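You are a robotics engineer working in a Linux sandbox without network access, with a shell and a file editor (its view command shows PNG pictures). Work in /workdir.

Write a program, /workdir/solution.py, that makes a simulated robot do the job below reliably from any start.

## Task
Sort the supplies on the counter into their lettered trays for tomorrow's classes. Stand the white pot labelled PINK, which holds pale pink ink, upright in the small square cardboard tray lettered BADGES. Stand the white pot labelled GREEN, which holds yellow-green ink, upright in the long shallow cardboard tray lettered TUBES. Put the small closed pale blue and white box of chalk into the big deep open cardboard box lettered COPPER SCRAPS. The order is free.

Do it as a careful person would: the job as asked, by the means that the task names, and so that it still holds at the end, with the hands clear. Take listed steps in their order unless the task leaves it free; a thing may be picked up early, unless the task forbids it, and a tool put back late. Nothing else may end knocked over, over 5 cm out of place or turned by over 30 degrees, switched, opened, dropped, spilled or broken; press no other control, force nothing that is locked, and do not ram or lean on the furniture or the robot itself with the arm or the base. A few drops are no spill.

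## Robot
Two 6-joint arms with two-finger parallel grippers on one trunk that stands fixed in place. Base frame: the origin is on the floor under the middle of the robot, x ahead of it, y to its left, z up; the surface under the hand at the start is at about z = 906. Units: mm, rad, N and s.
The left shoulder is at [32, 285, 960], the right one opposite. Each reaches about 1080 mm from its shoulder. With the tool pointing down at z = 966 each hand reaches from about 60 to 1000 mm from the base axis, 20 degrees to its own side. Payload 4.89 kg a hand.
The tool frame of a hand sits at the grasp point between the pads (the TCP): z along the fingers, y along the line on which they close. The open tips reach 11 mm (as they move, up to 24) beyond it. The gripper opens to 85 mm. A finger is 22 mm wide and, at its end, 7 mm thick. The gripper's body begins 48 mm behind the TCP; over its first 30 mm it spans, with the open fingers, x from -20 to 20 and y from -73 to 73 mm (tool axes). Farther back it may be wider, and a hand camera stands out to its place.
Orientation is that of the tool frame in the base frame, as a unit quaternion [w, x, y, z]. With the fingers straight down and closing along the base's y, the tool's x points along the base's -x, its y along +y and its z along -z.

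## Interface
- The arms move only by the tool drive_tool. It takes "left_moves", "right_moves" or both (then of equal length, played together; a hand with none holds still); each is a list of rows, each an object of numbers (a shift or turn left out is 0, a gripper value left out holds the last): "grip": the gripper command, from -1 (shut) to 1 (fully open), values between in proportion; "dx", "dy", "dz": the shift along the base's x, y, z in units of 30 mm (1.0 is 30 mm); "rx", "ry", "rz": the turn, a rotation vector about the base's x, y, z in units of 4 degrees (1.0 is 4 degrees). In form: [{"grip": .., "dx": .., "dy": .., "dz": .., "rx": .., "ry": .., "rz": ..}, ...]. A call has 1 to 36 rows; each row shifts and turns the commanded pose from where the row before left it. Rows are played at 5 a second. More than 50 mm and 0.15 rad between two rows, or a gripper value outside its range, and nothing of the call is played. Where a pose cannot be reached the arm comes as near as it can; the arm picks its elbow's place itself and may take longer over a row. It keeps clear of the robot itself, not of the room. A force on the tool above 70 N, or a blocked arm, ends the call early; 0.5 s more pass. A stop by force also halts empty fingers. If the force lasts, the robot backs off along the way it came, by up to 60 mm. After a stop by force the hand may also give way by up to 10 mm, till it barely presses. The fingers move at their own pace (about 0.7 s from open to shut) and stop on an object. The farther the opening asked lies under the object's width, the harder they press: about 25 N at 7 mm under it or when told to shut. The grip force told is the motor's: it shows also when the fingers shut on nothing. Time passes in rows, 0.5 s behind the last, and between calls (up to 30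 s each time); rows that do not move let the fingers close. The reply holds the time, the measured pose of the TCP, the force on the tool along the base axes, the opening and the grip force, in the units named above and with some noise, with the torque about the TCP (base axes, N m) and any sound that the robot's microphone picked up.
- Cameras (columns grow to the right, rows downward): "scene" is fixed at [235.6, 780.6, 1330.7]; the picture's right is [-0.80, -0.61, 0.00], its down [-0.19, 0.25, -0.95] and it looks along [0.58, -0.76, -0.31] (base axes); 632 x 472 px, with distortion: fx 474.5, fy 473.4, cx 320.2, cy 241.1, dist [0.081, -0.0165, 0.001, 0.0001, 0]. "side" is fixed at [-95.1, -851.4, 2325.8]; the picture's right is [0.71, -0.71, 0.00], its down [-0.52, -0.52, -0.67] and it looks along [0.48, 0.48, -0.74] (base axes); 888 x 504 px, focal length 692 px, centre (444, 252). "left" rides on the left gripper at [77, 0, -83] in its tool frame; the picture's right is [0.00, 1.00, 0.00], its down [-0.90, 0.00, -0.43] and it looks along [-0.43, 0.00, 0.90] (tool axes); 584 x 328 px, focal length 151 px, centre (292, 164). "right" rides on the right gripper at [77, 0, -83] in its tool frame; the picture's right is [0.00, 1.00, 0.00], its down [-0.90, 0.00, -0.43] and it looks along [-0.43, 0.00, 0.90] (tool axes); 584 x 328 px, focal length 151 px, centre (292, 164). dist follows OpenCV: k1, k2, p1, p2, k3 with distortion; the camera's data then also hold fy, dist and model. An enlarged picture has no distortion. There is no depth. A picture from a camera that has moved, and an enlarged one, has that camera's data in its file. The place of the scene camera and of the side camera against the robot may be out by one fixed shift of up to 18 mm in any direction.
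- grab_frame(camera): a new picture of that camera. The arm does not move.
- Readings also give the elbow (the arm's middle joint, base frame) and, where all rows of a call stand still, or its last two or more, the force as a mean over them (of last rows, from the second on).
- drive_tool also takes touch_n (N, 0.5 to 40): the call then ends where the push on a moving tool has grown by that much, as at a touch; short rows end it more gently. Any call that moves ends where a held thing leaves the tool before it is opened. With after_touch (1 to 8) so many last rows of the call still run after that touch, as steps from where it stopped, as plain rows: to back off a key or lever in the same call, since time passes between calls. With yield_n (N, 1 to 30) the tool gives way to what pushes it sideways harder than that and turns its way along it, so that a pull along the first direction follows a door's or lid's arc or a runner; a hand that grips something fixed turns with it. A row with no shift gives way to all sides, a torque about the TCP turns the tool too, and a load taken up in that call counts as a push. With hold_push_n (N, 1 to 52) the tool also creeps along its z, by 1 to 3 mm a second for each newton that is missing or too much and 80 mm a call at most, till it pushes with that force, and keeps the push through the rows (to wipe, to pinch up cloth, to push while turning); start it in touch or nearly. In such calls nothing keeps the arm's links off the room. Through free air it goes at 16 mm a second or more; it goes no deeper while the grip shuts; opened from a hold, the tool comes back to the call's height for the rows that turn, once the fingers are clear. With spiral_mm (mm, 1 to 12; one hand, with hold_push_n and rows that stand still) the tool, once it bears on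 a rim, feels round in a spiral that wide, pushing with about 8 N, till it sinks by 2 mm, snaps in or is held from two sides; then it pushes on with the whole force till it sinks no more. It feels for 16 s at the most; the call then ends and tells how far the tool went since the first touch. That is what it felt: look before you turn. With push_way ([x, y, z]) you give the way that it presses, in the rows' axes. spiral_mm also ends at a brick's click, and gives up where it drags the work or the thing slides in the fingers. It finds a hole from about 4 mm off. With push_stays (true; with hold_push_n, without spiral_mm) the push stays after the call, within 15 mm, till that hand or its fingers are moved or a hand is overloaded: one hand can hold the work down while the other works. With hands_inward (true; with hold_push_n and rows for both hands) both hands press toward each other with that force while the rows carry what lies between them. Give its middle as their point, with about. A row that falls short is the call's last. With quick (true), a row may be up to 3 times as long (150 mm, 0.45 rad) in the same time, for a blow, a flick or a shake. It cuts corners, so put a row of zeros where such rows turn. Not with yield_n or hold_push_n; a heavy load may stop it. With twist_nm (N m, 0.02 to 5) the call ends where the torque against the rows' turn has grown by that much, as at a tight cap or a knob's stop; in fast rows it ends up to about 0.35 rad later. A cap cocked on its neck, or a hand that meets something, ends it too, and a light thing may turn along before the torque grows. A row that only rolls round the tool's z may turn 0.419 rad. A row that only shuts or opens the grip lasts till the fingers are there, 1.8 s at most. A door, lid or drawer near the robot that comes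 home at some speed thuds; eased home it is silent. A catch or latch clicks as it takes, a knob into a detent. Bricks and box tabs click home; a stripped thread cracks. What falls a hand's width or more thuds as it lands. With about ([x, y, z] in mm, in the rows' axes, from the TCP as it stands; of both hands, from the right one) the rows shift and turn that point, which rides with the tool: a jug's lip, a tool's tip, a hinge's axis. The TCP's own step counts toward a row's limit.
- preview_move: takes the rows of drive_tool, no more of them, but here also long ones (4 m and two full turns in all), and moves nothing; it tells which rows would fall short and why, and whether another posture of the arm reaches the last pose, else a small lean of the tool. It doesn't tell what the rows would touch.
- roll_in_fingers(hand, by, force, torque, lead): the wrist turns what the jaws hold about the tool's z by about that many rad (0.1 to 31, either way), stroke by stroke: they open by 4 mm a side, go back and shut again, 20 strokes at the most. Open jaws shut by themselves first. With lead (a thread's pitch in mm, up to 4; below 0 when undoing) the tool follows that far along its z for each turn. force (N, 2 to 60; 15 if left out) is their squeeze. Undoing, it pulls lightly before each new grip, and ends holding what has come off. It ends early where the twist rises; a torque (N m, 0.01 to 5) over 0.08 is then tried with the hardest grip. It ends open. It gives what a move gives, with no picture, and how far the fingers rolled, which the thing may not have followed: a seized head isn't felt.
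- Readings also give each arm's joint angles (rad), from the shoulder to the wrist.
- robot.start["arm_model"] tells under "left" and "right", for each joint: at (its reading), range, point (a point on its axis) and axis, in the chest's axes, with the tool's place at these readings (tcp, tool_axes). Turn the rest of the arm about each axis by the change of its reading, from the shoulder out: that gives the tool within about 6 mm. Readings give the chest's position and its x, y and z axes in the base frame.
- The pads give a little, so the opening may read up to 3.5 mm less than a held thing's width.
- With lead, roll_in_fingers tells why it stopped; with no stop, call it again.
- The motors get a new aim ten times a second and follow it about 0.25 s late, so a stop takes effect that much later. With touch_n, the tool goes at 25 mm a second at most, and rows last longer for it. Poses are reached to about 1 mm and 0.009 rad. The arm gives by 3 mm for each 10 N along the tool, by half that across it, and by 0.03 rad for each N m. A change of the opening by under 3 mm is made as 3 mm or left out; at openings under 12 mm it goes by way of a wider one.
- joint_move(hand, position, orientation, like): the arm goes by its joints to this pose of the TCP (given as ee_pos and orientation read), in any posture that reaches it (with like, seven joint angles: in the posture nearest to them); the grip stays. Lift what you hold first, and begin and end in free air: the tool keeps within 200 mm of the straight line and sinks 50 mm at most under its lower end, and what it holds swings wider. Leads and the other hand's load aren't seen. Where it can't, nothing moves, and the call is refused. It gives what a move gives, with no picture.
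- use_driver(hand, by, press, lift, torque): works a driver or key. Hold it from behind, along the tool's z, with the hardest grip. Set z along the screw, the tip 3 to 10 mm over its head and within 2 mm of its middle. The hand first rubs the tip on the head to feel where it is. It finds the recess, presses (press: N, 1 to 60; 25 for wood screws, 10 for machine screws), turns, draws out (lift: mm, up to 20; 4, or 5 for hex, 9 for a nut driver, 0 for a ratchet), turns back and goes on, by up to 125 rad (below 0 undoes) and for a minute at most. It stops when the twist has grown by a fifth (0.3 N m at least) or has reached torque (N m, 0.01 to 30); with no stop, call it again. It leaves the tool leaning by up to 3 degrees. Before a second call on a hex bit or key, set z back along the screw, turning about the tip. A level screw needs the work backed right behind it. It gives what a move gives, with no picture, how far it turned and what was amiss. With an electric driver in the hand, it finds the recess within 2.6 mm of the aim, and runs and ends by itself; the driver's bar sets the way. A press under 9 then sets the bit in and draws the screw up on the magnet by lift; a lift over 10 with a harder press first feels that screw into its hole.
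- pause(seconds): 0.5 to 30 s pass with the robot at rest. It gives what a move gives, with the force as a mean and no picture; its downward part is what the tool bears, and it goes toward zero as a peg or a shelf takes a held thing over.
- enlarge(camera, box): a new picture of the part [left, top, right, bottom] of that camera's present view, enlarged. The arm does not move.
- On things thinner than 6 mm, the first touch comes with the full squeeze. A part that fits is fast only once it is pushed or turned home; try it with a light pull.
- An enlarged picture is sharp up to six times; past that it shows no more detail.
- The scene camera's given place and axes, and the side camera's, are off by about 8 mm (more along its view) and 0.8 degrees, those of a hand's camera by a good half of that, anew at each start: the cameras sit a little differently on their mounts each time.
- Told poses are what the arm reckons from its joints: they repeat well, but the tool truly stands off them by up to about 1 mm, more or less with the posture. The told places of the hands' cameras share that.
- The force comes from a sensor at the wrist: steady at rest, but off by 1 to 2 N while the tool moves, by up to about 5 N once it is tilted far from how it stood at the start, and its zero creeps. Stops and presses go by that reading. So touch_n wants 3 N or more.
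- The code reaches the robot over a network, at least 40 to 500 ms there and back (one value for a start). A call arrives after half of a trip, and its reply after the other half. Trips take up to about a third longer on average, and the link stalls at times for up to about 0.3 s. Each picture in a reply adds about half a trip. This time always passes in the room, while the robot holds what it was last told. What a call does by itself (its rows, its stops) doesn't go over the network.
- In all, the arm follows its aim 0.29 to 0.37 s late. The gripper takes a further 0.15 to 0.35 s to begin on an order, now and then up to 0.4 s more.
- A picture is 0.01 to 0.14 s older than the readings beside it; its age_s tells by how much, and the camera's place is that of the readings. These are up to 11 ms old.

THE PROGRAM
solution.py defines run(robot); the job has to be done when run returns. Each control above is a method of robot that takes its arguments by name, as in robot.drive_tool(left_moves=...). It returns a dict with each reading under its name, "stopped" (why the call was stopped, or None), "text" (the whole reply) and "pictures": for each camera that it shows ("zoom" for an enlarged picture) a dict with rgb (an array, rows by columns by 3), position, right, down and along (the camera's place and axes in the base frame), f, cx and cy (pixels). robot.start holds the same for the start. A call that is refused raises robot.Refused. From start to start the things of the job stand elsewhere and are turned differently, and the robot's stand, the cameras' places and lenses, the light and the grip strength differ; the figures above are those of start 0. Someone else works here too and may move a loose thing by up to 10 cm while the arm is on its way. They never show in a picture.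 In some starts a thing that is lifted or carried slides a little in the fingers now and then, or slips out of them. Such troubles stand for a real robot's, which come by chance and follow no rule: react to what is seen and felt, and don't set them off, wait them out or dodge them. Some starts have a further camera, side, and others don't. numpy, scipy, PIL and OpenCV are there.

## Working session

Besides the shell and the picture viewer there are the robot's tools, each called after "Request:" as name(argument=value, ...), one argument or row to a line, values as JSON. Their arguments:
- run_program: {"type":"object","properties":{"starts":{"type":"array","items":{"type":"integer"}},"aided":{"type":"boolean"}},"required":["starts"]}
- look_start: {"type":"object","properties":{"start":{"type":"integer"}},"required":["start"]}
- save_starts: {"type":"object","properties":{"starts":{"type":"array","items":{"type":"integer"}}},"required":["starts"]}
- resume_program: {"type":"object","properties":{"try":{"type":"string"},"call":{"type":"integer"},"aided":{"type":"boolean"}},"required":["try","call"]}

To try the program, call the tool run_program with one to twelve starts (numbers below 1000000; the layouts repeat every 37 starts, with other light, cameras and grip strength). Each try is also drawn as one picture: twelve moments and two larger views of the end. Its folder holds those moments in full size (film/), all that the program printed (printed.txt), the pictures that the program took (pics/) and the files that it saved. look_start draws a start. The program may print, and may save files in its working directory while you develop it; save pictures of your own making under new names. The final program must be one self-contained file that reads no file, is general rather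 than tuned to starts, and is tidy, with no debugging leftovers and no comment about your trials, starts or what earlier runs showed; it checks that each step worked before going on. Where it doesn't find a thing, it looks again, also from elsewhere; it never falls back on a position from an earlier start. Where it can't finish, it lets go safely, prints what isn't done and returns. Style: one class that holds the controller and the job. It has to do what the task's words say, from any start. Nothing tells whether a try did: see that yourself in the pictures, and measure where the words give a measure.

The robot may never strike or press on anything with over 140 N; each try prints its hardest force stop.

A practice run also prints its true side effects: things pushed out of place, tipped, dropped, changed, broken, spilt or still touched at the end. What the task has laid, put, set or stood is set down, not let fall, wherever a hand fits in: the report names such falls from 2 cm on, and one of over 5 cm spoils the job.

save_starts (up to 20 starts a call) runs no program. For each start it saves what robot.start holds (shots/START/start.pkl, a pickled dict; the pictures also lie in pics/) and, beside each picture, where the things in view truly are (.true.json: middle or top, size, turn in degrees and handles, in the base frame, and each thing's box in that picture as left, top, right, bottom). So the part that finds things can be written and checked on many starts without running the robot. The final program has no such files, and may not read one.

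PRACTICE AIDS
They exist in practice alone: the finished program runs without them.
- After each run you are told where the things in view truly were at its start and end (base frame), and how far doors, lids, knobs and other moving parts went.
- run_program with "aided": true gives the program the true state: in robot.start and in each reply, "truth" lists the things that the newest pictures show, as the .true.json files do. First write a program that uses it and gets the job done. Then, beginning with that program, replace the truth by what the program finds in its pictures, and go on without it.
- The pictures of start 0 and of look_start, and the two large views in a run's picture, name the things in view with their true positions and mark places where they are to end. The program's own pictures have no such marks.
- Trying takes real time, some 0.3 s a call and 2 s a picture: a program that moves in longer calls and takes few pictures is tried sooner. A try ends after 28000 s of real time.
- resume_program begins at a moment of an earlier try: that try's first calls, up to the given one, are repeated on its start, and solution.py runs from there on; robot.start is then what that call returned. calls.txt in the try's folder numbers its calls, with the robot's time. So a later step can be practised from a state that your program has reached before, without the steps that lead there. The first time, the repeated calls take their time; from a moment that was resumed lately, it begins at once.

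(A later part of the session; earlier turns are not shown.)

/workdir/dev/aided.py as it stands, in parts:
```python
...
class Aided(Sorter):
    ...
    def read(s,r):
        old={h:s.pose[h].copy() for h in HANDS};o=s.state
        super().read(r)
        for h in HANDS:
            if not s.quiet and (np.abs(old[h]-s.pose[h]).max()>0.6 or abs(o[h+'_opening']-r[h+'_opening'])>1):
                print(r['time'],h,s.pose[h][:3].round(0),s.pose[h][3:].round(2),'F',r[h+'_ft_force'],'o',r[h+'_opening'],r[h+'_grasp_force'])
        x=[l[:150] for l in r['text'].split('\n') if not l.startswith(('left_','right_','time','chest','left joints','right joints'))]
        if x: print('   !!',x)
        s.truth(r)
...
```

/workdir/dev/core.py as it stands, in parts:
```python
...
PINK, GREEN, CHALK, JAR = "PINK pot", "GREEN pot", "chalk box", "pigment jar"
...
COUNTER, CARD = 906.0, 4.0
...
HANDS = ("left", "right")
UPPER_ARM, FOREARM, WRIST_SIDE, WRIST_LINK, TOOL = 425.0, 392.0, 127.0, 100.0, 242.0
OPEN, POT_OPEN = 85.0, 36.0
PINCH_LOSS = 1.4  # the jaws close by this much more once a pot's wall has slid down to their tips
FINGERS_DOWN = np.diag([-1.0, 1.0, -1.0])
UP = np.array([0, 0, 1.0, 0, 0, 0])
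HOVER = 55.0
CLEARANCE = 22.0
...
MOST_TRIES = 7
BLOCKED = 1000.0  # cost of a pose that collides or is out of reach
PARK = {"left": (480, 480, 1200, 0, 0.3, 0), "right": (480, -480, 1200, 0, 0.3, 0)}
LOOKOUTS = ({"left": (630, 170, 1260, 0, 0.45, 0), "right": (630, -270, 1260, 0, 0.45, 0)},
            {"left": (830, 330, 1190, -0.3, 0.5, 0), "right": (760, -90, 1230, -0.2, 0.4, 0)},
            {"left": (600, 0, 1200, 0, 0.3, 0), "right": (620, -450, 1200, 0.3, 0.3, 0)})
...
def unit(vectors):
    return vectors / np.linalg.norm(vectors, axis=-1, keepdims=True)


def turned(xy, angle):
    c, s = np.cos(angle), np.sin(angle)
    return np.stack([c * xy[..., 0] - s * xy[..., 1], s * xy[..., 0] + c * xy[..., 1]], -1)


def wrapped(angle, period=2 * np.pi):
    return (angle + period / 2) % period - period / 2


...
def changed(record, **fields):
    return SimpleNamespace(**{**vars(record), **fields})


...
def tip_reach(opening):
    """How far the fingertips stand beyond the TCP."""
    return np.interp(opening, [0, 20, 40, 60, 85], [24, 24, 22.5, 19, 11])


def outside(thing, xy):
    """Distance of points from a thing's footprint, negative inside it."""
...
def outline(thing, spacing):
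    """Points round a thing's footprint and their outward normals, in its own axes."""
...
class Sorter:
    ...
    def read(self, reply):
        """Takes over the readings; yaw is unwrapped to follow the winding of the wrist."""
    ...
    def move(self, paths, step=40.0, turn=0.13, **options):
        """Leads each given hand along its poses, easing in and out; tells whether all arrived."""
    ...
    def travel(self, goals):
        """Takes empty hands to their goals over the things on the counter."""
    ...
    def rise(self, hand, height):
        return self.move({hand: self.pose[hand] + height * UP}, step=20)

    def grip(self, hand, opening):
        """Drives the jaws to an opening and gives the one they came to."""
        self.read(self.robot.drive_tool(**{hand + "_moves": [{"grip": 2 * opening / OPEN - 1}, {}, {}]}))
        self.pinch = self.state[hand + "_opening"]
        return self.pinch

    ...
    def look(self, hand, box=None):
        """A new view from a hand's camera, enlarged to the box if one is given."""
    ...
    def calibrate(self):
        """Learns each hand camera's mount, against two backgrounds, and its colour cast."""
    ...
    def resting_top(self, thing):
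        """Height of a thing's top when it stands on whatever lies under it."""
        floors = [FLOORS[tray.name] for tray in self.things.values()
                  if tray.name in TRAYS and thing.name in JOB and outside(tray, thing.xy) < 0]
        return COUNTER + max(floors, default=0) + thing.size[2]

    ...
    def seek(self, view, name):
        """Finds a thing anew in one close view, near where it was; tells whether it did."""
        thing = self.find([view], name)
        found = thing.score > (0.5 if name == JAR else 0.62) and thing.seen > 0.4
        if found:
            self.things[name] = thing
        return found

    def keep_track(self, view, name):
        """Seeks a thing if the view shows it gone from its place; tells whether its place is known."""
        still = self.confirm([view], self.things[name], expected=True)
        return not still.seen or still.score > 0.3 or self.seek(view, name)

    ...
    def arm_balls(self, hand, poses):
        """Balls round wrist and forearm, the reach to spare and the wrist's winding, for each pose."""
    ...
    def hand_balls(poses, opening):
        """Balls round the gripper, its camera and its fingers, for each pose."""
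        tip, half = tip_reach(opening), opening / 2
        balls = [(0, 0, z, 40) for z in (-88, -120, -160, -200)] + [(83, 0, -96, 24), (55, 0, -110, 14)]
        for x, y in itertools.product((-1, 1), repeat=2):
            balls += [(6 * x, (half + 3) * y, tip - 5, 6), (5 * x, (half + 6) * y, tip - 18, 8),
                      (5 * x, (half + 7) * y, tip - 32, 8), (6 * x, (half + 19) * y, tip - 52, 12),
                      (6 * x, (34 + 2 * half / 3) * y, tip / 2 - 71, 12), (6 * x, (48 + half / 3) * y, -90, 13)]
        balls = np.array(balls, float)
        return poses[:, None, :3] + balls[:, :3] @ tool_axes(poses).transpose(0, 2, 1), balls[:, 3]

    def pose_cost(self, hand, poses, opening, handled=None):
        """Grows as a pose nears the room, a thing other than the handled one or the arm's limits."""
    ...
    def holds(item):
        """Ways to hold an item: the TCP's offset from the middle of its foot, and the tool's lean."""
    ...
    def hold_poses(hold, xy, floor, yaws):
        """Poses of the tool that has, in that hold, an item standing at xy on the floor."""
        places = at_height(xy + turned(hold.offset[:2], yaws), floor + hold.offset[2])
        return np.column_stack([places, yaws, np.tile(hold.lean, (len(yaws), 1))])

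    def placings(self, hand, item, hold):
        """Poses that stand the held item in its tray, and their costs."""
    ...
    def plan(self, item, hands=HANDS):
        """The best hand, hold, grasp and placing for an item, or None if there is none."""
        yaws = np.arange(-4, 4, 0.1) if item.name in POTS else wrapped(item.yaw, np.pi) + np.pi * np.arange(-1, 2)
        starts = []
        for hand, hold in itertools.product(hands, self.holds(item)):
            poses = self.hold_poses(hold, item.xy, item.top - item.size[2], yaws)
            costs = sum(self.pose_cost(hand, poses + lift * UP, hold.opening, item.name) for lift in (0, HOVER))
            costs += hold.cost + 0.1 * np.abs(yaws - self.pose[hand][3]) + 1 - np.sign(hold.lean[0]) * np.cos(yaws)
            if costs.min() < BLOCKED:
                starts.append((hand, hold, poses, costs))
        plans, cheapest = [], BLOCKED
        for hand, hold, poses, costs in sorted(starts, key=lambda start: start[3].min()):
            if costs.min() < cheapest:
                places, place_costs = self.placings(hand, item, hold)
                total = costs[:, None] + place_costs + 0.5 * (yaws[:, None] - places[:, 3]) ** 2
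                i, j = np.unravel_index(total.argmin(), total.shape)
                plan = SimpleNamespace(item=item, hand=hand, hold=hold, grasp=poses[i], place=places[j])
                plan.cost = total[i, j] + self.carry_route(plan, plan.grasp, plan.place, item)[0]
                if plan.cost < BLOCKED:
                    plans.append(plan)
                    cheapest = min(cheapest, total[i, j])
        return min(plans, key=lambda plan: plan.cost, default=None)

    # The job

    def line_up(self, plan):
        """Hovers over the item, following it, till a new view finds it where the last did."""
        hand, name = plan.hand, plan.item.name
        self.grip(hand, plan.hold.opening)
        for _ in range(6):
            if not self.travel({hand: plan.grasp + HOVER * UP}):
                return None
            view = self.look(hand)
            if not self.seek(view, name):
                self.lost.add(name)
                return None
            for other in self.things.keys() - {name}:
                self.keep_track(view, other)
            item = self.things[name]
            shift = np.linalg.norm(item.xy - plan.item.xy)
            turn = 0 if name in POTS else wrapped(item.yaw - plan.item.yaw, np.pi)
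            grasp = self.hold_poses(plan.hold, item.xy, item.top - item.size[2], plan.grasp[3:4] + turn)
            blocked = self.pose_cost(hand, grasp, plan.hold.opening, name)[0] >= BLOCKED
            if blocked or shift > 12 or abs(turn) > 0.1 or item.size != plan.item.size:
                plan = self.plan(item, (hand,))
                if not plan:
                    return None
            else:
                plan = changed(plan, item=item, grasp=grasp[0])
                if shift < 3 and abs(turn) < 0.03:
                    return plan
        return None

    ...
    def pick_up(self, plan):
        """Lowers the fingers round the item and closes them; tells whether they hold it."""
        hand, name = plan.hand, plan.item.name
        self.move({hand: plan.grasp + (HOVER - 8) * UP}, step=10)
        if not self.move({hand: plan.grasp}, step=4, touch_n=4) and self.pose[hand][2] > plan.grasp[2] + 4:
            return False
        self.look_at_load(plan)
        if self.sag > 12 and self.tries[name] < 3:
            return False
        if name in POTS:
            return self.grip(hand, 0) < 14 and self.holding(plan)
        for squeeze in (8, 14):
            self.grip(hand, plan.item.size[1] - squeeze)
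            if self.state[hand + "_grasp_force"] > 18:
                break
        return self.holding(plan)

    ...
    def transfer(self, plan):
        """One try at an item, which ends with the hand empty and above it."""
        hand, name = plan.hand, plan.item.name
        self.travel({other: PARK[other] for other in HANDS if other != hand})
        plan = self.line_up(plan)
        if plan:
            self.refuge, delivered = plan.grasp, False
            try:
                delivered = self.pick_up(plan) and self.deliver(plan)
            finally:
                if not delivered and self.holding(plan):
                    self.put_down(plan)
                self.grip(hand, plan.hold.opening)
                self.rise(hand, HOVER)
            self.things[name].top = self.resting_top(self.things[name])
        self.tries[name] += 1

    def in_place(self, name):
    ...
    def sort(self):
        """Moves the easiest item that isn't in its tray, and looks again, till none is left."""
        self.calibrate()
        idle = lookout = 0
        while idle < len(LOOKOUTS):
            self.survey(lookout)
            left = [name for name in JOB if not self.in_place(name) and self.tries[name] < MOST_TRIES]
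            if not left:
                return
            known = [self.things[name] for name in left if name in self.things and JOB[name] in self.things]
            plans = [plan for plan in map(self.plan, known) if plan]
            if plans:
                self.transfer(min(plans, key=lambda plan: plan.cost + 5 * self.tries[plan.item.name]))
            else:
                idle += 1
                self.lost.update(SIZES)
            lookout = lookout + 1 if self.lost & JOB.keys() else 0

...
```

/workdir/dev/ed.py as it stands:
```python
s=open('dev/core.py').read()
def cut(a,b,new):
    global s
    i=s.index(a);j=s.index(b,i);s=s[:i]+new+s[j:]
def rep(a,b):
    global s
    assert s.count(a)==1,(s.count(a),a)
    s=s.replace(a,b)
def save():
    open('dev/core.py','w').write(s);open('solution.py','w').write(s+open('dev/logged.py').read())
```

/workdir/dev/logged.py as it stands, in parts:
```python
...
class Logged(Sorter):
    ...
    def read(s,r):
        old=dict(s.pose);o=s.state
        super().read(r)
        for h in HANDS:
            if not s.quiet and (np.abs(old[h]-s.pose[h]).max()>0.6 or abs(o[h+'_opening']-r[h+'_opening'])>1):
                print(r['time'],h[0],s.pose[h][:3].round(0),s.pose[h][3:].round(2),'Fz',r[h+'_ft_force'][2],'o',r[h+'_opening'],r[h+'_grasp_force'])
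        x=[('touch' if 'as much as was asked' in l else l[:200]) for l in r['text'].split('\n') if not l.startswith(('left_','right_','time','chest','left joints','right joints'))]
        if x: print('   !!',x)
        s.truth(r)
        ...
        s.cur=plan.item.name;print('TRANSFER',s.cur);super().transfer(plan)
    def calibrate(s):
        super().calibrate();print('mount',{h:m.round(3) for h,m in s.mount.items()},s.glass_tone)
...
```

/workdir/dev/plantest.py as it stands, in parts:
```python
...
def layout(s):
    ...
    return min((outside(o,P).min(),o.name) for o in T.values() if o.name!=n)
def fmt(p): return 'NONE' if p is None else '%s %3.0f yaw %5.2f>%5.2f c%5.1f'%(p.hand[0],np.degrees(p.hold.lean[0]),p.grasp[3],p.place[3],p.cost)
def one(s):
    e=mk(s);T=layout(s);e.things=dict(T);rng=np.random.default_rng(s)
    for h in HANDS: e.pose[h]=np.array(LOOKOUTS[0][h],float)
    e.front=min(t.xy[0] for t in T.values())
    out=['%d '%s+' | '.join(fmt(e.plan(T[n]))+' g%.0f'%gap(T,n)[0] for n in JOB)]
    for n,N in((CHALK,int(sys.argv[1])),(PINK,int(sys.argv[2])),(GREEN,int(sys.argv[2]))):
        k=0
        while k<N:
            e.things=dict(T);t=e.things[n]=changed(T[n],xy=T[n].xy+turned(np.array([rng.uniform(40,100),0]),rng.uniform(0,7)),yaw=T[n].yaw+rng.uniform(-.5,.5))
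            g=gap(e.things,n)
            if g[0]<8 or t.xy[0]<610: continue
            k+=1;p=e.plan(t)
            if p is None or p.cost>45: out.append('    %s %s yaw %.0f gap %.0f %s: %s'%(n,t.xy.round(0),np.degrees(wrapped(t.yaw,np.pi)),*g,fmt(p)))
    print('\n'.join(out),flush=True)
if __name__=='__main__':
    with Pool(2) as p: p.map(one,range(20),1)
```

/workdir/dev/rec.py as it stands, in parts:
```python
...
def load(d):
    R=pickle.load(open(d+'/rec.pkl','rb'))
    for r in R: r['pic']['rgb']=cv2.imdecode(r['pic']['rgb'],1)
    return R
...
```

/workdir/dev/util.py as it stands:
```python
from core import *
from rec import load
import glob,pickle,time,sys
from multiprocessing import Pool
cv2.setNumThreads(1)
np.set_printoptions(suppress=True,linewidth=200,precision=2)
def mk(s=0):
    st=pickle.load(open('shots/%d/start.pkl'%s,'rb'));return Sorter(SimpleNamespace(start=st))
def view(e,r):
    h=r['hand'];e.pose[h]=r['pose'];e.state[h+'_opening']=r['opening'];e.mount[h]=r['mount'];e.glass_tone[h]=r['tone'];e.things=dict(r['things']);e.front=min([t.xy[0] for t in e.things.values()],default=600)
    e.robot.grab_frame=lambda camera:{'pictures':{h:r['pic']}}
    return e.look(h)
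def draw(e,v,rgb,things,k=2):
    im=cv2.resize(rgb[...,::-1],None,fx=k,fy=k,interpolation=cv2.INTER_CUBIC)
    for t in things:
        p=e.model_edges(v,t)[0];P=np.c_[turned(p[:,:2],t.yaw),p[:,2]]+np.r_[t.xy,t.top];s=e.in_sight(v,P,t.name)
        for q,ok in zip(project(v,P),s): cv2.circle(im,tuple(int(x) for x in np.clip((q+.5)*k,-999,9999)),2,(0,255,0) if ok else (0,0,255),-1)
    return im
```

```bash
cd /workdir && cp dev/core.py dev/core_v14.py && python3 - <<'EOF'
import sys;sys.path.insert(0,'dev')
from ed import *
rep("""        balls = [(0, 0, z, 40) for z in (-88, -120, -160, -200)] + [(83, 0, -96, 24), (55, 0, -110, 14)]
""","""        balls = [(0, 0, z, 40) for z in (-88, -120, -160, -200)]
        balls += [(83, 0, -96, 24), (55, 0, -110, 14), (-38, 0, -105, 23)]
""")
rep("Balls round the gripper, its camera and its fingers, for each pose.","Balls round the gripper, its camera, the block opposite and the fingers, for each pose.")
rep("""        for squeeze in (8, 14):
            self.grip(hand, plan.item.size[1] - squeeze)
            if self.state[hand + "_grasp_force"] > 18:
""","""        for squeeze in CARTON_SQUEEZES:
            self.grip(hand, plan.item.size[1] - squeeze)
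            if self.state[hand + "_grasp_force"] > 12:
""")
rep("""PINCH_LOSS =""","""CARTON_SQUEEZES = (5.5, 8.5)  # asked under the carton's width; from about 12 on it is crushed
PINCH_LOSS =""")
rep("""BLOCKED = 1000.0""","""AWKWARD = 40.0  # cost from which a box is better slid elsewhere before it is gripped
BLOCKED = 1000.0""")
rep("""                plan = SimpleNamespace(item=item, hand=hand, hold=hold, grasp=poses[i], place=places[j])
""","""                plan = SimpleNamespace(action=self.transfer, item=item, hand=hand, hold=hold,
                                       grasp=poses[i], place=places[j])
""")
rep("""    # The job
""",'''    def strokes(self, box, side, length):
        """Plans to slide a box toward one of its sides, by pushing it or by reaching over and drawing it."""
        heading = box.yaw + side * np.pi / 2
        way = turned(np.array([1.0, 0.0]), heading)
        for hand, lean, half_turns in itertools.product(HANDS, (0.2, 0.4, 0.6, 0.8), range(-2, 3)):
            xy = box.xy - (box.size[side % 2] / 2 + 11 + 14 * lean + CLEARANCE) * way
            height = COUNTER + 50 if half_turns % 2 else box.top - 5
            start = np.r_[xy, height, wrapped(heading) + half_turns * np.pi, -lean, 0]
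            end = start + np.r_[(length + CLEARANCE) * way, np.zeros(4)]
            poses = np.array([start, end, start + HOVER * UP, end + HOVER * UP])
            yield SimpleNamespace(action=self.slide, item=box, hand=hand, start=start, end=end, shift=length * way,
                                  cost=self.pose_cost(hand, poses, OPEN / 2, box.name).max() + 3 * lean ** 2)

    def slides(self, box):
        """Plans that slide a box over free counter; their costs include that of its transfer from there."""
        others = [thing for thing in self.things.values() if thing.name != box.name]
        foot = box.xy + turned(outline(box, 15)[0], box.yaw)
        for side, length in itertools.product(range(4), (45, 80, 130)):
            stroke = min(self.strokes(box, side, length), key=lambda plan: plan.cost)
            swept = foot + np.linspace(0, stroke.shift, 12)[:, None]
            room = np.array([outside(thing, swept).min(1) for thing in others])
            free = (room > np.minimum(room[:, :1] - 2, 15)).all() and box.xy[0] + stroke.shift[0] > self.front - 20
            if free and stroke.cost < BLOCKED and (then := self.plan(changed(box, xy=box.xy + stroke.shift))):
                yield changed(stroke, cost=stroke.cost + then.cost + 5 + length / 30)

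    def next_step(self, item):
        """The plan for an item: its transfer or, where that is awkward, a slide; None if there is neither."""
        plans = [self.plan(item)]
        if item.name == CHALK and (not plans[0] or plans[0].cost > AWKWARD):
            plans += self.slides(item)
        return min(filter(None, plans), key=lambda plan: plan.cost, default=None)

    # The job

    def slide(self, plan):
        """Slides a box along the counter with the fingertips, unless it has left its place."""
        hand, name = plan.hand, plan.item.name
        self.grip(hand, OPEN / 2)
        there = self.travel({hand: plan.start + HOVER * UP})
        if there and self.keep_track(self.look(hand), name) and self.things[name] is plan.item:
            if self.move({hand: plan.start}, step=4, touch_n=4):
                self.move({hand: plan.end}, step=4, touch_n=12)
                self.things[name] = changed(plan.item, xy=plan.item.xy + plan.shift)
                self.move({hand: self.pose[hand] + 8 * unit(plan.start - plan.end)})
            self.rise(hand, HOVER)
''')
rep("""                plan = self.plan(item, (hand,))
                if not plan:
                    return None
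""","""                plan, old_cost = self.plan(item, (hand,)), plan.cost
                if not plan or plan.cost > max(AWKWARD, old_cost + 15):
                    return None
""")
rep("""        self.travel({other: PARK[other] for other in HANDS if other != hand})
        plan = self.line_up(plan)
""","""        plan = self.line_up(plan)
""")
rep("""            self.things[name].top = self.resting_top(self.things[name])
        self.tries[name] += 1
""","""            self.things[name].top = self.resting_top(self.things[name])
""")
rep("""            plans = [plan for plan in map(self.plan, known) if plan]
            if plans:
                self.transfer(min(plans, key=lambda plan: plan.cost + 5 * self.tries[plan.item.name]))
""","""            plans = [plan for plan in map(self.next_step, known) if plan]
            if plans:
                plan = min(plans, key=lambda plan: plan.cost + 5 * self.tries[plan.item.name])
                self.travel({other: PARK[other] for other in HANDS if other != plan.hand})
                plan.action(plan)
                self.tries[plan.item.name] += 1
""")
save()
s=open('dev/logged.py').read()
s=s.replace("    def calibrate(s):","    def slide(s,plan):\n        s.cur=plan.item.name;print('TRANSFER',s.cur);print('PUT SLIDE',plan.hand,plan.start,plan.shift,plan.cost);super().slide(plan)\n    def calibrate(s):")
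open('dev/logged.py','w').write(s)
s=open('dev/plantest.py').read()
s=s.replace("def fmt(p): return 'NONE' if p is None else","def fmt(p): return 'NONE' if p is None else 'SLIDE %s %s %s c%.0f'%(p.hand,p.start.round(1),p.shift.round(0),p.cost) if hasattr(p,'shift') else").replace("e.plan(","e.next_step(").replace("range(20)","eval(sys.argv[3])").replace("p.cost>45","p.cost>40 or hasattr(p,'shift')")
open('dev/plantest.py','w').write(s)
save()
EOF
time python3 dev/plantest.py 0 0 "range(37)"
```

```text
1 r -28 yaw -2.50>-2.35 c  8.1 g104 | r -20 yaw  2.50> 2.45 c  6.6 g63 | l -36 yaw -2.62>-2.65 c 15.4 g24
0 l -20 yaw  2.20> 2.45 c  7.9 g88 | r -20 yaw -2.80>-2.50 c  5.7 g149 | l -36 yaw -2.01>-2.65 c 15.7 g30
3 l -20 yaw -2.70>-2.35 c  8.5 g63 | r -20 yaw  2.60> 2.60 c  6.7 g80 | l -36 yaw -2.98>-2.65 c 13.1 g62
2 l -36 yaw  2.10> 2.30 c 12.7 g47 | r -20 yaw -2.80>-2.65 c  6.3 g106 | l  36 yaw -0.51> 0.50 c 27.3 g30
4 l -20 yaw -2.70>-2.35 c  7.9 g114 | r -36 yaw -2.80>-2.65 c  6.8 g200 | l -36 yaw -2.57>-2.65 c 12.9 g80
5 r -44 yaw -2.50>-2.35 c  8.7 g81 | r -44 yaw -2.70>-2.65 c  6.7 g81 | l -36 yaw  1.80> 2.75 c 12.4 g43
6 r -44 yaw  3.00> 2.90 c 10.6 g36 | r -20 yaw -2.60>-2.65 c  6.6 g49 | l -36 yaw -1.05>-2.65 c 17.3 g29
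7 r -28 yaw  2.90> 3.05 c  8.1 g56 | r -28 yaw  2.70> 2.60 c  7.4 g49 | l -36 yaw -2.97>-2.65 c 11.6 g56
8 r -44 yaw -2.50>-2.50 c 19.7 g99 | r -20 yaw -2.90>-2.80 c  6.2 g79 | l -36 yaw -2.72>-2.65 c 12.7 g61
9 r -44 yaw -2.30>-2.05 c  9.8 g69 | r -36 yaw -2.50>-2.50 c  7.2 g70 | l -36 yaw -2.39>-2.65 c 14.6 g51
10 l -36 yaw  2.00> 2.15 c  7.9 g95 | r -20 yaw  2.50> 2.75 c  5.7 g95 | l -36 yaw  2.27> 2.75 c 22.1 g30
11 l -20 yaw -2.80>-2.65 c  7.7 g148 | r -28 yaw  2.60> 2.75 c  6.9 g118 | l -36 yaw -3.00>-2.65 c 15.3 g19
12 l -28 yaw -2.80>-2.50 c  7.8 g100 | r -20 yaw  2.50> 2.60 c  6.2 g124 | l -36 yaw -2.60>-2.65 c 14.7 g58
13 l -44 yaw -2.90>-2.80 c  9.6 g75 | r -28 yaw -2.80>-2.65 c  6.3 g122 | l  36 yaw -0.65> 0.05 c 25.7 g74
14 r -28 yaw  2.70> 3.05 c  9.5 g51 | r -28 yaw -2.60>-2.65 c  6.5 g51 | l  36 yaw -0.16> 0.35 c 18.0 g64
15 l -28 yaw -3.10>-2.80 c  8.4 g62 | r -20 yaw -2.70>-2.50 c  7.5 g38 | l  36 yaw -0.47> 0.35 c 18.9 g53
16 r -44 yaw -2.30>-2.35 c  9.4 g77 | r -20 yaw -2.70>-2.50 c  7.1 g60 | l -36 yaw -2.88>-2.65 c 20.7 g15
17 l -20 yaw -2.70>-2.35 c  8.3 g74 | r -20 yaw -2.90>-2.80 c  5.9 g106 | l -36 yaw -2.76>-2.65 c 13.4 g57
18 l -20 yaw -2.50>-2.05 c  8.3 g106 | r -20 yaw  2.80> 2.60 c  5.4 g116 | l -36 yaw -0.37>-2.65 c 38.8 g30
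19 l -36 yaw  2.20> 2.15 c 10.0 g90 | r -20 yaw -2.70>-2.65 c  7.4 g36 | l  36 yaw  0.00> 0.35 c 19.4 g53
20 l -44 yaw -2.70>-2.65 c 16.5 g34 | r -20 yaw  2.70> 2.45 c  7.1 g58 | l -36 yaw -1.99>-2.65 c 16.1 g33
21 r -44 yaw -2.40>-2.20 c 11.2 g54 | r -20 yaw -2.70>-2.50 c  7.0 g98 | l -36 yaw -2.86>-2.65 c 12.4 g56
22 l -44 yaw  2.10> 2.15 c 15.3 g139 | r -28 yaw -2.70>-2.65 c  6.8 g82 | l  36 yaw -0.54> 0.35 c 19.5 g30
23 r -44 yaw  2.80> 2.90 c 23.5 g58 | r -36 yaw  2.80> 2.60 c  5.8 g72 | l -36 yaw  2.18> 2.75 c 11.6 g58
24 l -20 yaw  2.20> 2.30 c  8.9 g70 | r -36 yaw -2.60>-2.50 c  6.8 g75 | l -36 yaw -1.54>-2.65 c 21.9 g23
25 l -20 yaw -3.00>-2.95 c  8.7 g69 | r -20 yaw -2.70>-2.50 c  7.2 g61 | l  36 yaw -0.26> 0.65 c 19.0 g58
26 r -36 yaw -2.30>-2.20 c  9.0 g44 | r -28 yaw -2.60>-2.35 c  8.4 g32 | l -36 yaw -2.48>-2.65 c 20.3 g45
27 l -36 yaw -2.80>-2.95 c 10.2 g32 | r -20 yaw  2.50> 2.45 c  5.7 g153 | l -36 yaw -2.25>-2.65 c 15.1 g32
29 r -20 yaw -2.60>-2.20 c  8.6 g55 | r -28 yaw -2.80>-2.65 c  6.6 g87 | NONE g57
28 l -44 yaw  2.20> 2.00 c 14.0 g57 | r -28 yaw  2.50> 2.60 c  6.6 g119 | l -36 yaw  1.66> 2.75 c 13.6 g58
30 l -44 yaw  2.20> 2.15 c 14.9 g54 | r -28 yaw -2.70>-2.35 c  6.8 g97 | l -36 yaw  1.59> 2.75 c 12.4 g55
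31 r -36 yaw  3.00> 3.05 c  8.8 g43 | r -28 yaw  2.50> 2.60 c  7.4 g67 | l -36 yaw  2.20> 2.75 c 13.7 g34
33 l -20 yaw -2.80>-2.50 c  8.4 g84 | r -20 yaw -2.80>-2.50 c  7.5 g44 | l -36 yaw -2.71>-2.65 c 14.4 g37
32 l -36 yaw -2.80>-2.65 c  9.2 g33 | r -28 yaw -2.80>-2.65 c  6.7 g84 | l -36 yaw -3.07>-2.65 c 13.9 g98
34 l -44 yaw  2.20> 2.30 c 17.4 g47 | r -28 yaw -2.80>-2.65 c  5.9 g139 | l -36 yaw -3.09>-2.65 c 14.6 g47
35 l -20 yaw -2.70>-2.35 c  9.0 g53 | r -36 yaw -2.70>-2.50 c  7.5 g117 | l -36 yaw -2.88>-2.65 c 15.0 g52
36 l -20 yaw -3.00>-2.95 c  8.0 g69 | r -20 yaw  2.80> 2.75 c  6.1 g89 | l -36 yaw -2.55>-2.65 c 14.6 g40
real	0m45.128s
user	1m23.836s
sys	0m3.524s
```

```bash
cd /workdir && cat > dev/t29c.py <<'EOF'
from plantest import *
e=mk(29);T=layout(29);e.things=dict(T)
for h in HANDS: e.pose[h]=np.array(LOOKOUTS[0][h],float)
e.front=min(t.xy[0] for t in T.values());box=T[CHALK]
others = [thing for thing in e.things.values() if thing.name != box.name]
foot = box.xy + turned(outline(box, 15)[0], box.yaw)
for side, length in itertools.product(range(4), (45, 80, 130)):
    st = min(e.strokes(box, side, length), key=lambda plan: plan.cost)
    room = np.array([outside(thing, foot + np.linspace(0, st.shift, 12)[:, None]).min(1) for thing in others])
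    print(side,length,fmt(st),room.min().round(),fmt(e.plan(changed(box,xy=box.xy+st.shift))))
for sh in ([-43,-14],[-76,-25],[-95,-31]):
  b=changed(box,xy=box.xy+sh)
  for hold in e.holds(b):
    P=e.hold_poses(hold,b.xy,906,wrapped(b.yaw,np.pi)+np.pi*np.arange(2))
    c=[e.pose_cost('left',P+l*UP,85,CHALK) for l in (0,55)]
    if min(c[0]+c[1])<1000: print(sh,np.degrees(hold.lean[0]),hold.offset,c,e.placings('left',b,hold)[1].min())
EOF
python3 dev/t29c.py
```

```text
0 45 SLIDE left [962.4 210.1 956.    1.9  -0.2   0. ] [ 14. -43.] c1059 59.0 NONE
0 80 SLIDE left [959.8 218.1 956.    1.9  -0.8   0. ] [ 25. -76.] c1038 59.0 NONE
0 130 SLIDE left [959.8 218.1 956.    1.9  -0.8   0. ] [  40. -124.] c1038 59.0 NONE
1 45 SLIDE left [914.6  93.8 956.   -2.8  -0.6   0. ] [43. 14.] c1 45.0 NONE
1 80 SLIDE left [911.9  93.  956.   -2.8  -0.8   0. ] [76. 25.] c13 34.0 NONE
1 130 SLIDE left [914.6  93.8 956.   -2.8  -0.6   0. ] [124.  40.] c1034 19.0 NONE
2 45 SLIDE left [1024.2   19.9  976.     1.9   -0.8    0. ] [-14.  43.] c1043 16.0 NONE
2 80 SLIDE left [1024.2   19.9  976.     1.9   -0.8    0. ] [-25.  76.] c1043 -17.0 NONE
2 130 SLIDE left [1024.2   19.9  976.     1.9   -0.8    0. ] [-40. 124.] c1050 -65.0 NONE
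3 45 SLIDE left [1072.1  145.   976.    -2.8   -0.8    0. ] [-43. -14.] c1043 57.0 l -36 yaw  1.88> 2.90 c 37.3
3 80 SLIDE left [1072.1  145.   976.    -2.8   -0.8    0. ] [-76. -25.] c1043 22.0 l -36 yaw  1.88> 2.90 c 40.5
3 130 SLIDE left [1072.1  145.   976.    -2.8   -0.8    0. ] [-124.  -40.] c1043 -22.0 l  36 yaw -1.26> 0.65 c 44.6
[-43, -14] -36.0 [-1.76  0.   58.44] [array([1221.32,    0.  ]), array([1260.41,    0.24])] 3.3342770398238133
[-43, -14] -36.0 [-15.76   0.    58.44] [array([1197.87,    0.  ]), array([1235.23,    1.12])] 6.875116679457055
[-43, -14] -36.0 [12.24  0.   58.44] [array([1246.31,    3.23]), array([1287.12,    0.  ])] 7.656896166622612
[-43, -14] -36.0 [26.24  0.   58.44] [array([1272.89,   13.68]), array([1315.4 ,    0.24])] 6.4546398795392665
[-43, -14] -28.0 [-1.41  0.   53.49] [array([1170.34,    0.56]), array([1206.01,    4.03])] 14.956226467414377
[-43, -14] -28.0 [12.59  0.   53.49] [array([1191.65,    0.3 ]), array([1229.05,    2.04])] 12.418885698663743
[-43, -14] -28.0 [26.59  0.   53.49] [array([1214.45,    5.85]), array([1253.57,    0.75])] 16.29229472332409
[-43, -14] 28.0 [ 1.41  0.   53.49] [array([  13.55, 1170.34]), array([   7.45, 1206.01])] 26.934661689202418
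[-43, -14] 36.0 [ 1.76  0.   58.44] [array([  18.18, 1221.32]), array([  12.27, 1260.41])] 13.354397140292342
[-43, -14] 36.0 [15.76  0.   58.44] [array([   5.58, 1197.87]), array([   4.43, 1235.23])] 11.415642175858881
[-76, -25] -36.0 [-1.76  0.   58.44] [array([1172.18,    5.32]), array([1202.19,    0.  ])] 3.3342770398238133
[-76, -25] -36.0 [-15.76   0.    58.44] [array([1148.23,    5.  ]), array([1179.61,    0.  ])] 6.875116679457055
[-76, -25] -36.0 [12.24  0.   58.44] [array([1194.41,    2.27]), array([1226.32,    0.  ])] 7.656896166622612
[-76, -25] -36.0 [26.24  0.   58.44] [array([1217.04,    4.52]), array([1252.05,    0.  ])] 6.4546398795392665
[-76, -25] -28.0 [-1.41  0.   53.49] [array([1128.8,    6.3]), array([1153.4,    0. ])] 14.956226467414377
[-76, -25] -28.0 [-15.41   0.    53.49] [array([1108.11,    6.44]), array([1134.43,    0.07])] 25.053935170773013
[-76, -25] -28.0 [12.59  0.   53.49] [array([1146.78,    3.95]), array([1173.83,    0.  ])] 12.418885698663743
[-76, -25] -28.0 [26.59  0.   53.49] [array([1165.32,    0.73]), array([1195.77,    0.  ])] 16.29229472332409
[-76, -25] -18.0 [-0.93  0.   47.89] [array([1082.71,    7.41]), array([1100.72,    3.05])] 1039.723950523794
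[-76, -25] -18.0 [13.07  0.   47.89] [array([1096.55,    5.15]), array([1116.66,    1.25])] 1035.0966399895256
[-76, -25] -18.0 [27.07  0.   47.89] [array([1110.44,    0.71]), array([1133.99,    0.26])] 1032.5317902101897
[-76, -25] 18.0 [ 0.93  0.   47.89] [array([   7.41, 1082.71]), array([   3.05, 1100.72])] 1068.4267653230352
[-76, -25] 18.0 [-13.07   0.    47.89] [array([   7.15, 1096.55]), array([   1.25, 1116.66])] 1038.4309748414912
[-76, -25] 28.0 [ 1.41  0.   53.49] [array([   6.3, 1128.8]), array([   0.43, 1153.4 ])] 26.934661689202418
[-76, -25] 28.0 [15.41  0.   53.49] [array([   6.44, 1108.11]), array([   0.07, 1134.43])] 31.601464926950918
[-76, -25] 28.0 [-12.59   0.    53.49] [array([  15.47, 1146.78]), array([   4.31, 1173.83])] 1029.5819252263213
[-76, -25] 36.0 [ 1.76  0.   58.44] [array([   7.25, 1172.18]), array([   4.48, 1202.19])] 13.354397140292342
[-76, -25] 36.0 [15.76  0.   58.44] [array([   5.  , 1148.23]), array([   0.13, 1179.61])] 11.415642175858881
[-95, -31] -36.0 [-1.76  0.   58.44] [array([1151.85,   12.75]), array([1172.32,    0.  ])] 3.3342770398238133
[-95, -31] -36.0 [-15.76   0.    58.44] [array([1124.6 ,   13.73]), array([1151.28,    0.  ])] 6.875116679457055
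[-95, -31] -36.0 [12.24  0.   58.44] [array([1173.92,    5.76]), array([1194.93,    0.  ])] 7.656896166622612
[-95, -31] -36.0 [26.24  0.   58.44] [array([1196.25,    1.61]), array([1219.14,    0.  ])] 6.4546398795392665
[-95, -31] -28.0 [-1.41  0.   53.49] [array([1115.72,   15.98]), array([1126.9,    0. ])] 14.956226467414377
[-95, -31] -28.0 [12.59  0.   53.49] [array([1134.18,    9.51]), array([1145.78,    0.  ])] 12.418885698663743
[-95, -31] -28.0 [26.59  0.   53.49] [array([1152.62,    2.21]), array([1166.18,    0.  ])] 16.29229472332409
[-95, -31] -18.0 [13.07  0.   47.89] [array([1094.3 ,   12.66]), array([1093.17,    0.  ])] 1035.0966399895256
[-95, -31] -18.0 [27.07  0.   47.89] [array([1107.21,    2.72]), array([1108.93,    0.  ])] 1032.5317902101897
[-95, -31] 18.0 [-13.07   0.    47.89] [array([  12.66, 1094.3 ]), array([   0.  , 1093.17])] 1038.4309748414912
[-95, -31] 18.0 [-27.07   0.    47.89] [array([  13.83, 1107.21]), array([   0.1 , 1108.93])] 1050.5529812318337
[-95, -31] 28.0 [ 1.41  0.   53.49] [array([  15.98, 1115.72]), array([   0. , 1126.9])] 26.934661689202418
[-95, -31] 28.0 [-12.59   0.    53.49] [array([   9.51, 1134.18]), array([   2.16, 1145.78])] 1029.5819252263213
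[-95, -31] 36.0 [ 1.76  0.   58.44] [array([  12.75, 1151.85]), array([   1.79, 1172.32])] 13.354397140292342
[-95, -31] 36.0 [15.76  0.   58.44] [array([  13.73, 1124.6 ]), array([   0.  , 1151.28])] 11.415642175858881
[-95, -31] 36.0 [-12.24   0.    58.44] [array([  13.97, 1173.92]), array([   9.19, 1194.93])] 10.032869467823698
```

```bash
cd /workdir && cat > dev/t29c.py <<'EOF'
from plantest import *
e=mk(29);T=layout(29);e.things=dict(T)
for h in HANDS: e.pose[h]=np.array(LOOKOUTS[0][h],float)
e.front=min(t.xy[0] for t in T.values());box=T[CHALK]
heading=box.yaw+1.5*np.pi;way=turned(np.array([1.,0]),heading)
for hand in HANDS:
 for roll in (-.2,0,.2):
  for lean in (.4,.5,.6,.7,.8,.9,1.):
    xy=box.xy-(40+11+14*lean+22)*way;s=np.r_[xy,976,wrapped(heading),-lean,roll];en=s+np.r_[67*way,0,0,0,0]
    P=np.array([s,en,s+55*UP,en+55*UP]);a=e.arm_balls(hand,P)
    print(hand,roll,lean,e.pose_cost(hand,P,42,CHALK).round(),'spare',a[2].round(),'wound',a[3][0].round(2),'cuff',a[0][0,2].round())
EOF
python3 dev/t29c.py; python3 - <<'EOF'
import pickle
st=pickle.load(open('/workdir/shots/29/start.pkl','rb'));print(st['arm_model']['left']['range'],st['arm_model']['right']['range'])
EOF
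```

```text
left -0.2 0.4 [1111. 1040. 1137. 1057.] spare [ -96.  -46. -110.  -61.] wound 2.69 cuff [ 926.  218. 1169.]
left -0.2 0.5 [1081. 1023. 1102. 1036.] spare [-78. -27. -91. -42.] wound 2.71 cuff [ 910.  213. 1150.]
left -0.2 0.6 [1057. 1011. 1074. 1020.] spare [-61. -11. -73. -24.] wound 2.75 cuff [ 895.  209. 1128.]
left -0.2 0.7 [1041.    5. 1053. 1010.] spare [-46.   4. -57.  -7.] wound 2.79 cuff [ 883.  206. 1105.]
left -0.2 0.8 [1038.    2. 1038.    4.] spare [-34.  17. -43.   7.] wound 2.84 cuff [ 874.  203. 1080.]
left -0.2 0.9 [1048.    2. 1030.    3.] spare [-24.  26. -32.  18.] wound 2.89 cuff [ 866.  200. 1054.]
left -0.2 1.0 [1051.    5. 1031.    4.] spare [-18.  33. -24.  26.] wound 2.95 cuff [ 862.  198. 1027.]
left 0 0.4 [1072. 1017. 1093. 1029.] spare [-71. -19. -86. -35.] wound 2.67 cuff [ 909.  257. 1164.]
left 0 0.5 [1050. 1007. 1067. 1015.] spare [-55.  -3. -68. -17.] wound 2.68 cuff [ 895.  250. 1145.]
left 0 0.6 [1034.    2. 1047. 1007.] spare [-40.  12. -52.  -1.] wound 2.7 cuff [ 882.  244. 1125.]
left 0 0.7 [1026.    0. 1032.    2.] spare [-27.  25. -38.  13.] wound 2.72 cuff [ 871.  238. 1102.]
left 0 0.8 [1041.    3. 1022.    0.] spare [-16.  35. -26.  25.] wound 2.74 cuff [ 863.  232. 1078.]
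left 0 0.9 [1074.    6. 1016.    0.] spare [ -8.  43. -16.  34.] wound 2.78 cuff [ 857.  226. 1053.]
left 0 1.0 [1084.    5. 1028.    0.] spare [ -4.  48. -10.  41.] wound 2.82 cuff [ 853.  221. 1027.]
left 0.2 0.4 [1041.    4. 1057. 1010.] spare [-47.   7. -61.  -8.] wound 2.64 cuff [ 893.  295. 1151.]
left 0.2 0.5 [1026.    0. 1039.    3.] spare [-32.  22. -45.   8.] wound 2.63 cuff [ 880.  287. 1133.]
left 0.2 0.6 [1016.    0. 1025.    0.] spare [-18.  35. -30.  22.] wound 2.63 cuff [ 869.  279. 1114.]
left 0.2 0.7 [1021.    1. 1016.    0.] spare [ -7.  45. -18.  34.] wound 2.63 cuff [ 860.  270. 1093.]
left 0.2 0.8 [1049.    6. 1010.    0.] spare [ 1. 54. -8. 44.] wound 2.64 cuff [ 853.  262. 1070.]
left 0.2 0.9 [1103.    9. 1011.    0.] spare [ 7. 59. -1. 51.] wound 2.66 cuff [ 848.  253. 1046.]
left 0.2 1.0 [1136.    7. 1037.    0.] spare [ 9. 61.  3. 55.] wound 2.68 cuff [ 846.  244. 1021.]
right -0.2 0.4 [1283. 1145. 1316. 1168.] spare [-156.  -91. -169. -105.] wound 3.27 cuff [ 951.  -79. 1154.]
right -0.2 0.5 [1240. 1118. 1268. 1137.] spare [-138.  -72. -149.  -85.] wound 3.29 cuff [ 935.  -82. 1135.]
right -0.2 0.6 [1206. 1099. 1229. 1114.] spare [-121.  -56. -132.  -67.] wound 3.3 cuff [ 922.  -84. 1114.]
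right -0.2 0.7 [1180. 1086. 1199. 1097.] spare [-107.  -41. -116.  -51.] wound 3.32 cuff [ 910.  -84. 1092.]
right -0.2 0.8 [1162. 1078. 1176. 1086.] spare [ -95.  -29. -103.  -38.] wound 3.33 cuff [ 901.  -84. 1068.]
right -0.2 0.9 [1152. 1074. 1160. 1079.] spare [-86. -21. -93. -28.] wound 3.34 cuff [ 893.  -82. 1044.]
right -0.2 1.0 [1153. 1080. 1150. 1075.] spare [-81. -15. -86. -21.] wound 3.35 cuff [ 888.  -79. 1019.]
right 0 0.4 [1301. 1156. 1336. 1181.] spare [-165. -101. -178. -114.] wound 3.23 cuff [ 943.  -39. 1160.]
right 0 0.5 [1251. 1122. 1280. 1143.] spare [-146.  -81. -158.  -94.] wound 3.23 cuff [ 928.  -44. 1141.]
right 0 0.6 [1210. 1097. 1235. 1113.] spare [-129.  -64. -140.  -76.] wound 3.22 cuff [ 914.  -48. 1119.]
right 0 0.7 [1178. 1078. 1198. 1090.] spare [-114.  -49. -124.  -59.] wound 3.22 cuff [ 903.  -51. 1097.]
right 0 0.8 [1153. 1065. 1169. 1073.] spare [-101.  -36. -110.  -45.] wound 3.21 cuff [ 894.  -53. 1073.]
right 0 0.9 [1136. 1055. 1148. 1062.] spare [-92. -27. -99. -34.] wound 3.21 cuff [ 887.  -54. 1048.]
right 0 1.0 [1125. 1051. 1133. 1054.] spare [-86. -20. -91. -26.] wound 3.2 cuff [ 883.  -55. 1023.]
right 0.2 0.4 [1320. 1168. 1356. 1195.] spare [-174. -110. -187. -124.] wound 3.19 cuff [ 935.    2. 1157.]
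right 0.2 0.5 [1264. 1129. 1294. 1151.] spare [-155.  -91. -166. -103.] wound 3.17 cuff [ 920.   -5. 1138.]
right 0.2 0.6 [1218. 1098. 1243. 1115.] spare [-137.  -73. -148.  -84.] wound 3.14 cuff [ 907.  -11. 1116.]
right 0.2 0.7 [1181. 1075. 1201. 1088.] spare [-122.  -57. -131.  -67.] wound 3.12 cuff [ 897.  -17. 1094.]
right 0.2 0.8 [1152. 1057. 1168. 1067.] spare [-109.  -44. -117.  -53.] wound 3.09 cuff [ 888.  -22. 1070.]
right 0.2 0.9 [1131. 1045. 1143. 1052.] spare [ -99.  -34. -106.  -41.] wound 3.07 cuff [ 882.  -26. 1045.]
right 0.2 1.0 [1119. 1039. 1126. 1041.] spare [-92. -27. -97. -32.] wound 3.04 cuff [ 879.  -30. 1020.]
[[-2.96706, 2.96706], [-1.65806, 1.95477], [0.0, 0.0], [0.03491, 2.86234], [-1.15192, 4.76475], [-2.96706, 2.96706], [-3.05433, 3.05433]] [[-2.96706, 2.96706], [-1.65806, 1.95477], [0.0, 0.0], [0.03491, 2.86234], [-1.15192, 4.76475], [-2.96706, 2.96706], [-3.05433, 3.05433]]
```

```bash
cd /workdir && cat dev/ed.py && python3 - <<'EOF'
import sys;sys.path.insert(0,'dev')
from ed import *
cut("    def strokes(","    def next_step(",'''    def slides(self, box):
        """Plans that slide a box over free counter; their costs include that of its transfer from there."""
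        others = [thing for thing in self.things.values() if thing.name != box.name]
        foot = box.xy + turned(outline(box, 15)[0], box.yaw)
        starts = np.array([np.r_[box.xy, box.top + tip_reach(SLIDE_OPEN) * np.cos(lean) + 11 * np.sin(lean),
                                 yaw, -lean, 0] for lean in (0.3, 0.45, 0.6, 0.75) for yaw in np.arange(-4, 4, 0.2)])
        for heading, length in itertools.product(box.yaw + np.arange(8) * np.pi / 4, (55.0, 110.0)):
            stroke = np.r_[turned(np.array([length, 0]), heading), np.zeros(4)]
            swept = foot + np.linspace(0, stroke[:2], 12)[:, None]
            room = np.array([outside(thing, swept).min(1) for thing in others])
            free = (room > np.minimum(room[:, :1] - 2, 15)).all() and box.xy[0] + stroke[0] > self.front - 20
            if free and (then := self.plan(changed(box, xy=box.xy + stroke[:2]))):
                costs = np.max([self.pose_cost(then.hand, starts + along + lift * UP, SLIDE_OPEN, box.name)
                                for along in (0, stroke) for lift in (0, CLEARANCE)], 0) + 3 * starts[:, 4] ** 2
                if costs.min() < BLOCKED:
                    yield SimpleNamespace(action=self.slide, item=box, hand=then.hand, start=starts[costs.argmin()],
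                                          stroke=stroke, cost=costs.min() + then.cost + 5 + length / 30)

''')
cut("    def slide(","    def line_up(",'''    def slide(self, plan):
        """Slides a box along the counter with the fingertips on its top, unless it has left its place."""
        hand, name = plan.hand, plan.item.name
        self.grip(hand, SLIDE_OPEN)
        if not (self.travel({hand: plan.start + CLEARANCE * UP}) and self.seek(self.look(hand), name)):
            self.lost.add(name)
        elif np.linalg.norm(self.things[name].xy - plan.item.xy) < 15:
            self.move({hand: plan.start - 6 * UP}, step=2.5, touch_n=3)
            if abs(self.pose[hand][2] - plan.start[2]) < 5:
                self.move({hand: self.pose[hand] + plan.stroke}, step=4, hold_push_n=10, push_way=[0, 0, -1])
            self.rise(hand, CLEARANCE)

''')
rep("OPEN, POT_OPEN = 85.0, 36.0","OPEN, POT_OPEN, SLIDE_OPEN = 85.0, 36.0, 30.0")
s=open('dev/logged.py').read().replace("plan.shift","plan.stroke[:2]").replace("'Fz',r[h+'_ft_force'][2]","'F',r[h+'_ft_force']")
open('dev/logged.py','w').write(s)
s=open('dev/plantest.py').read().replace("p.shift","p.stroke[:2]").replace("'shift'","'stroke'")
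open('dev/plantest.py','w').write(s)
save()
EOF
grep -n "def next_step\|def line_up\|def slide" dev/core.py; time python3 dev/plantest.py 12 0 "[29,22]"
```

```text
s=open('dev/core.py').read()
def cut(a,b,new):
    global s
    i=s.index(a);j=s.index(b,i);s=s[:i]+new+s[j:]
def rep(a,b):
    global s
    assert s.count(a)==1,(s.count(a),a)
    s=s.replace(a,b)
def save():
    open('dev/core.py','w').write(s);open('solution.py','w').write(s+open('dev/logged.py').read())
636:    def slides(self, box):
654:    def next_step(self, item):
663:    def slide(self, plan):
675:    def line_up(self, plan):
22 l -44 yaw  2.10> 2.15 c 15.3 g139 | r -28 yaw -2.70>-2.65 c  6.8 g82 | l  36 yaw -0.54> 0.35 c 19.5 g30
29 r -20 yaw -2.60>-2.20 c  8.6 g55 | r -28 yaw -2.80>-2.65 c  6.6 g87 | SLIDE left [ 992.   119.  1006.4    2.4   -0.6    0. ] [-50. -98.] c44 g57
    chalk box [1027.  163.] yaw 81 gap 17 COPPER SCRAPS box: NONE
    chalk box [936. 148.] yaw 81 gap 31 COPPER SCRAPS box: SLIDE left [ 935.6  148.4 1006.5    2.6   -0.3    0. ] [-109.   18.] c42
    chalk box [1031.   81.] yaw -65 gap 93 COPPER SCRAPS box: SLIDE left [1031.1   81.3 1005.5    2.6   -0.8    0. ] [-103.   38.] c50
    chalk box [1088.   94.] yaw -64 gap 81 COPPER SCRAPS box: NONE
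    chalk box [1039.  100.] yaw -77 gap 78 COPPER SCRAPS box: SLIDE left [1039.3   99.5 1005.5    2.6   -0.8    0. ] [-107.  -26.] c49
    chalk box [1031.  135.] yaw -47 gap 41 COPPER SCRAPS box: SLIDE left [1030.7  134.6 1005.5    2.4   -0.8    0. ] [-80. -76.] c39
    chalk box [936. 101.] yaw -85 gap 37 BADGES tray: l -36 yaw  1.66> 2.75 c 47.2
    chalk box [1066.  161.] yaw -66 gap 13 COPPER SCRAPS box: NONE
    chalk box [940. 131.] yaw 82 gap 35 BADGES tray: NONE
real	0m17.692s
user	0m27.617s
sys	0m0.300s
```

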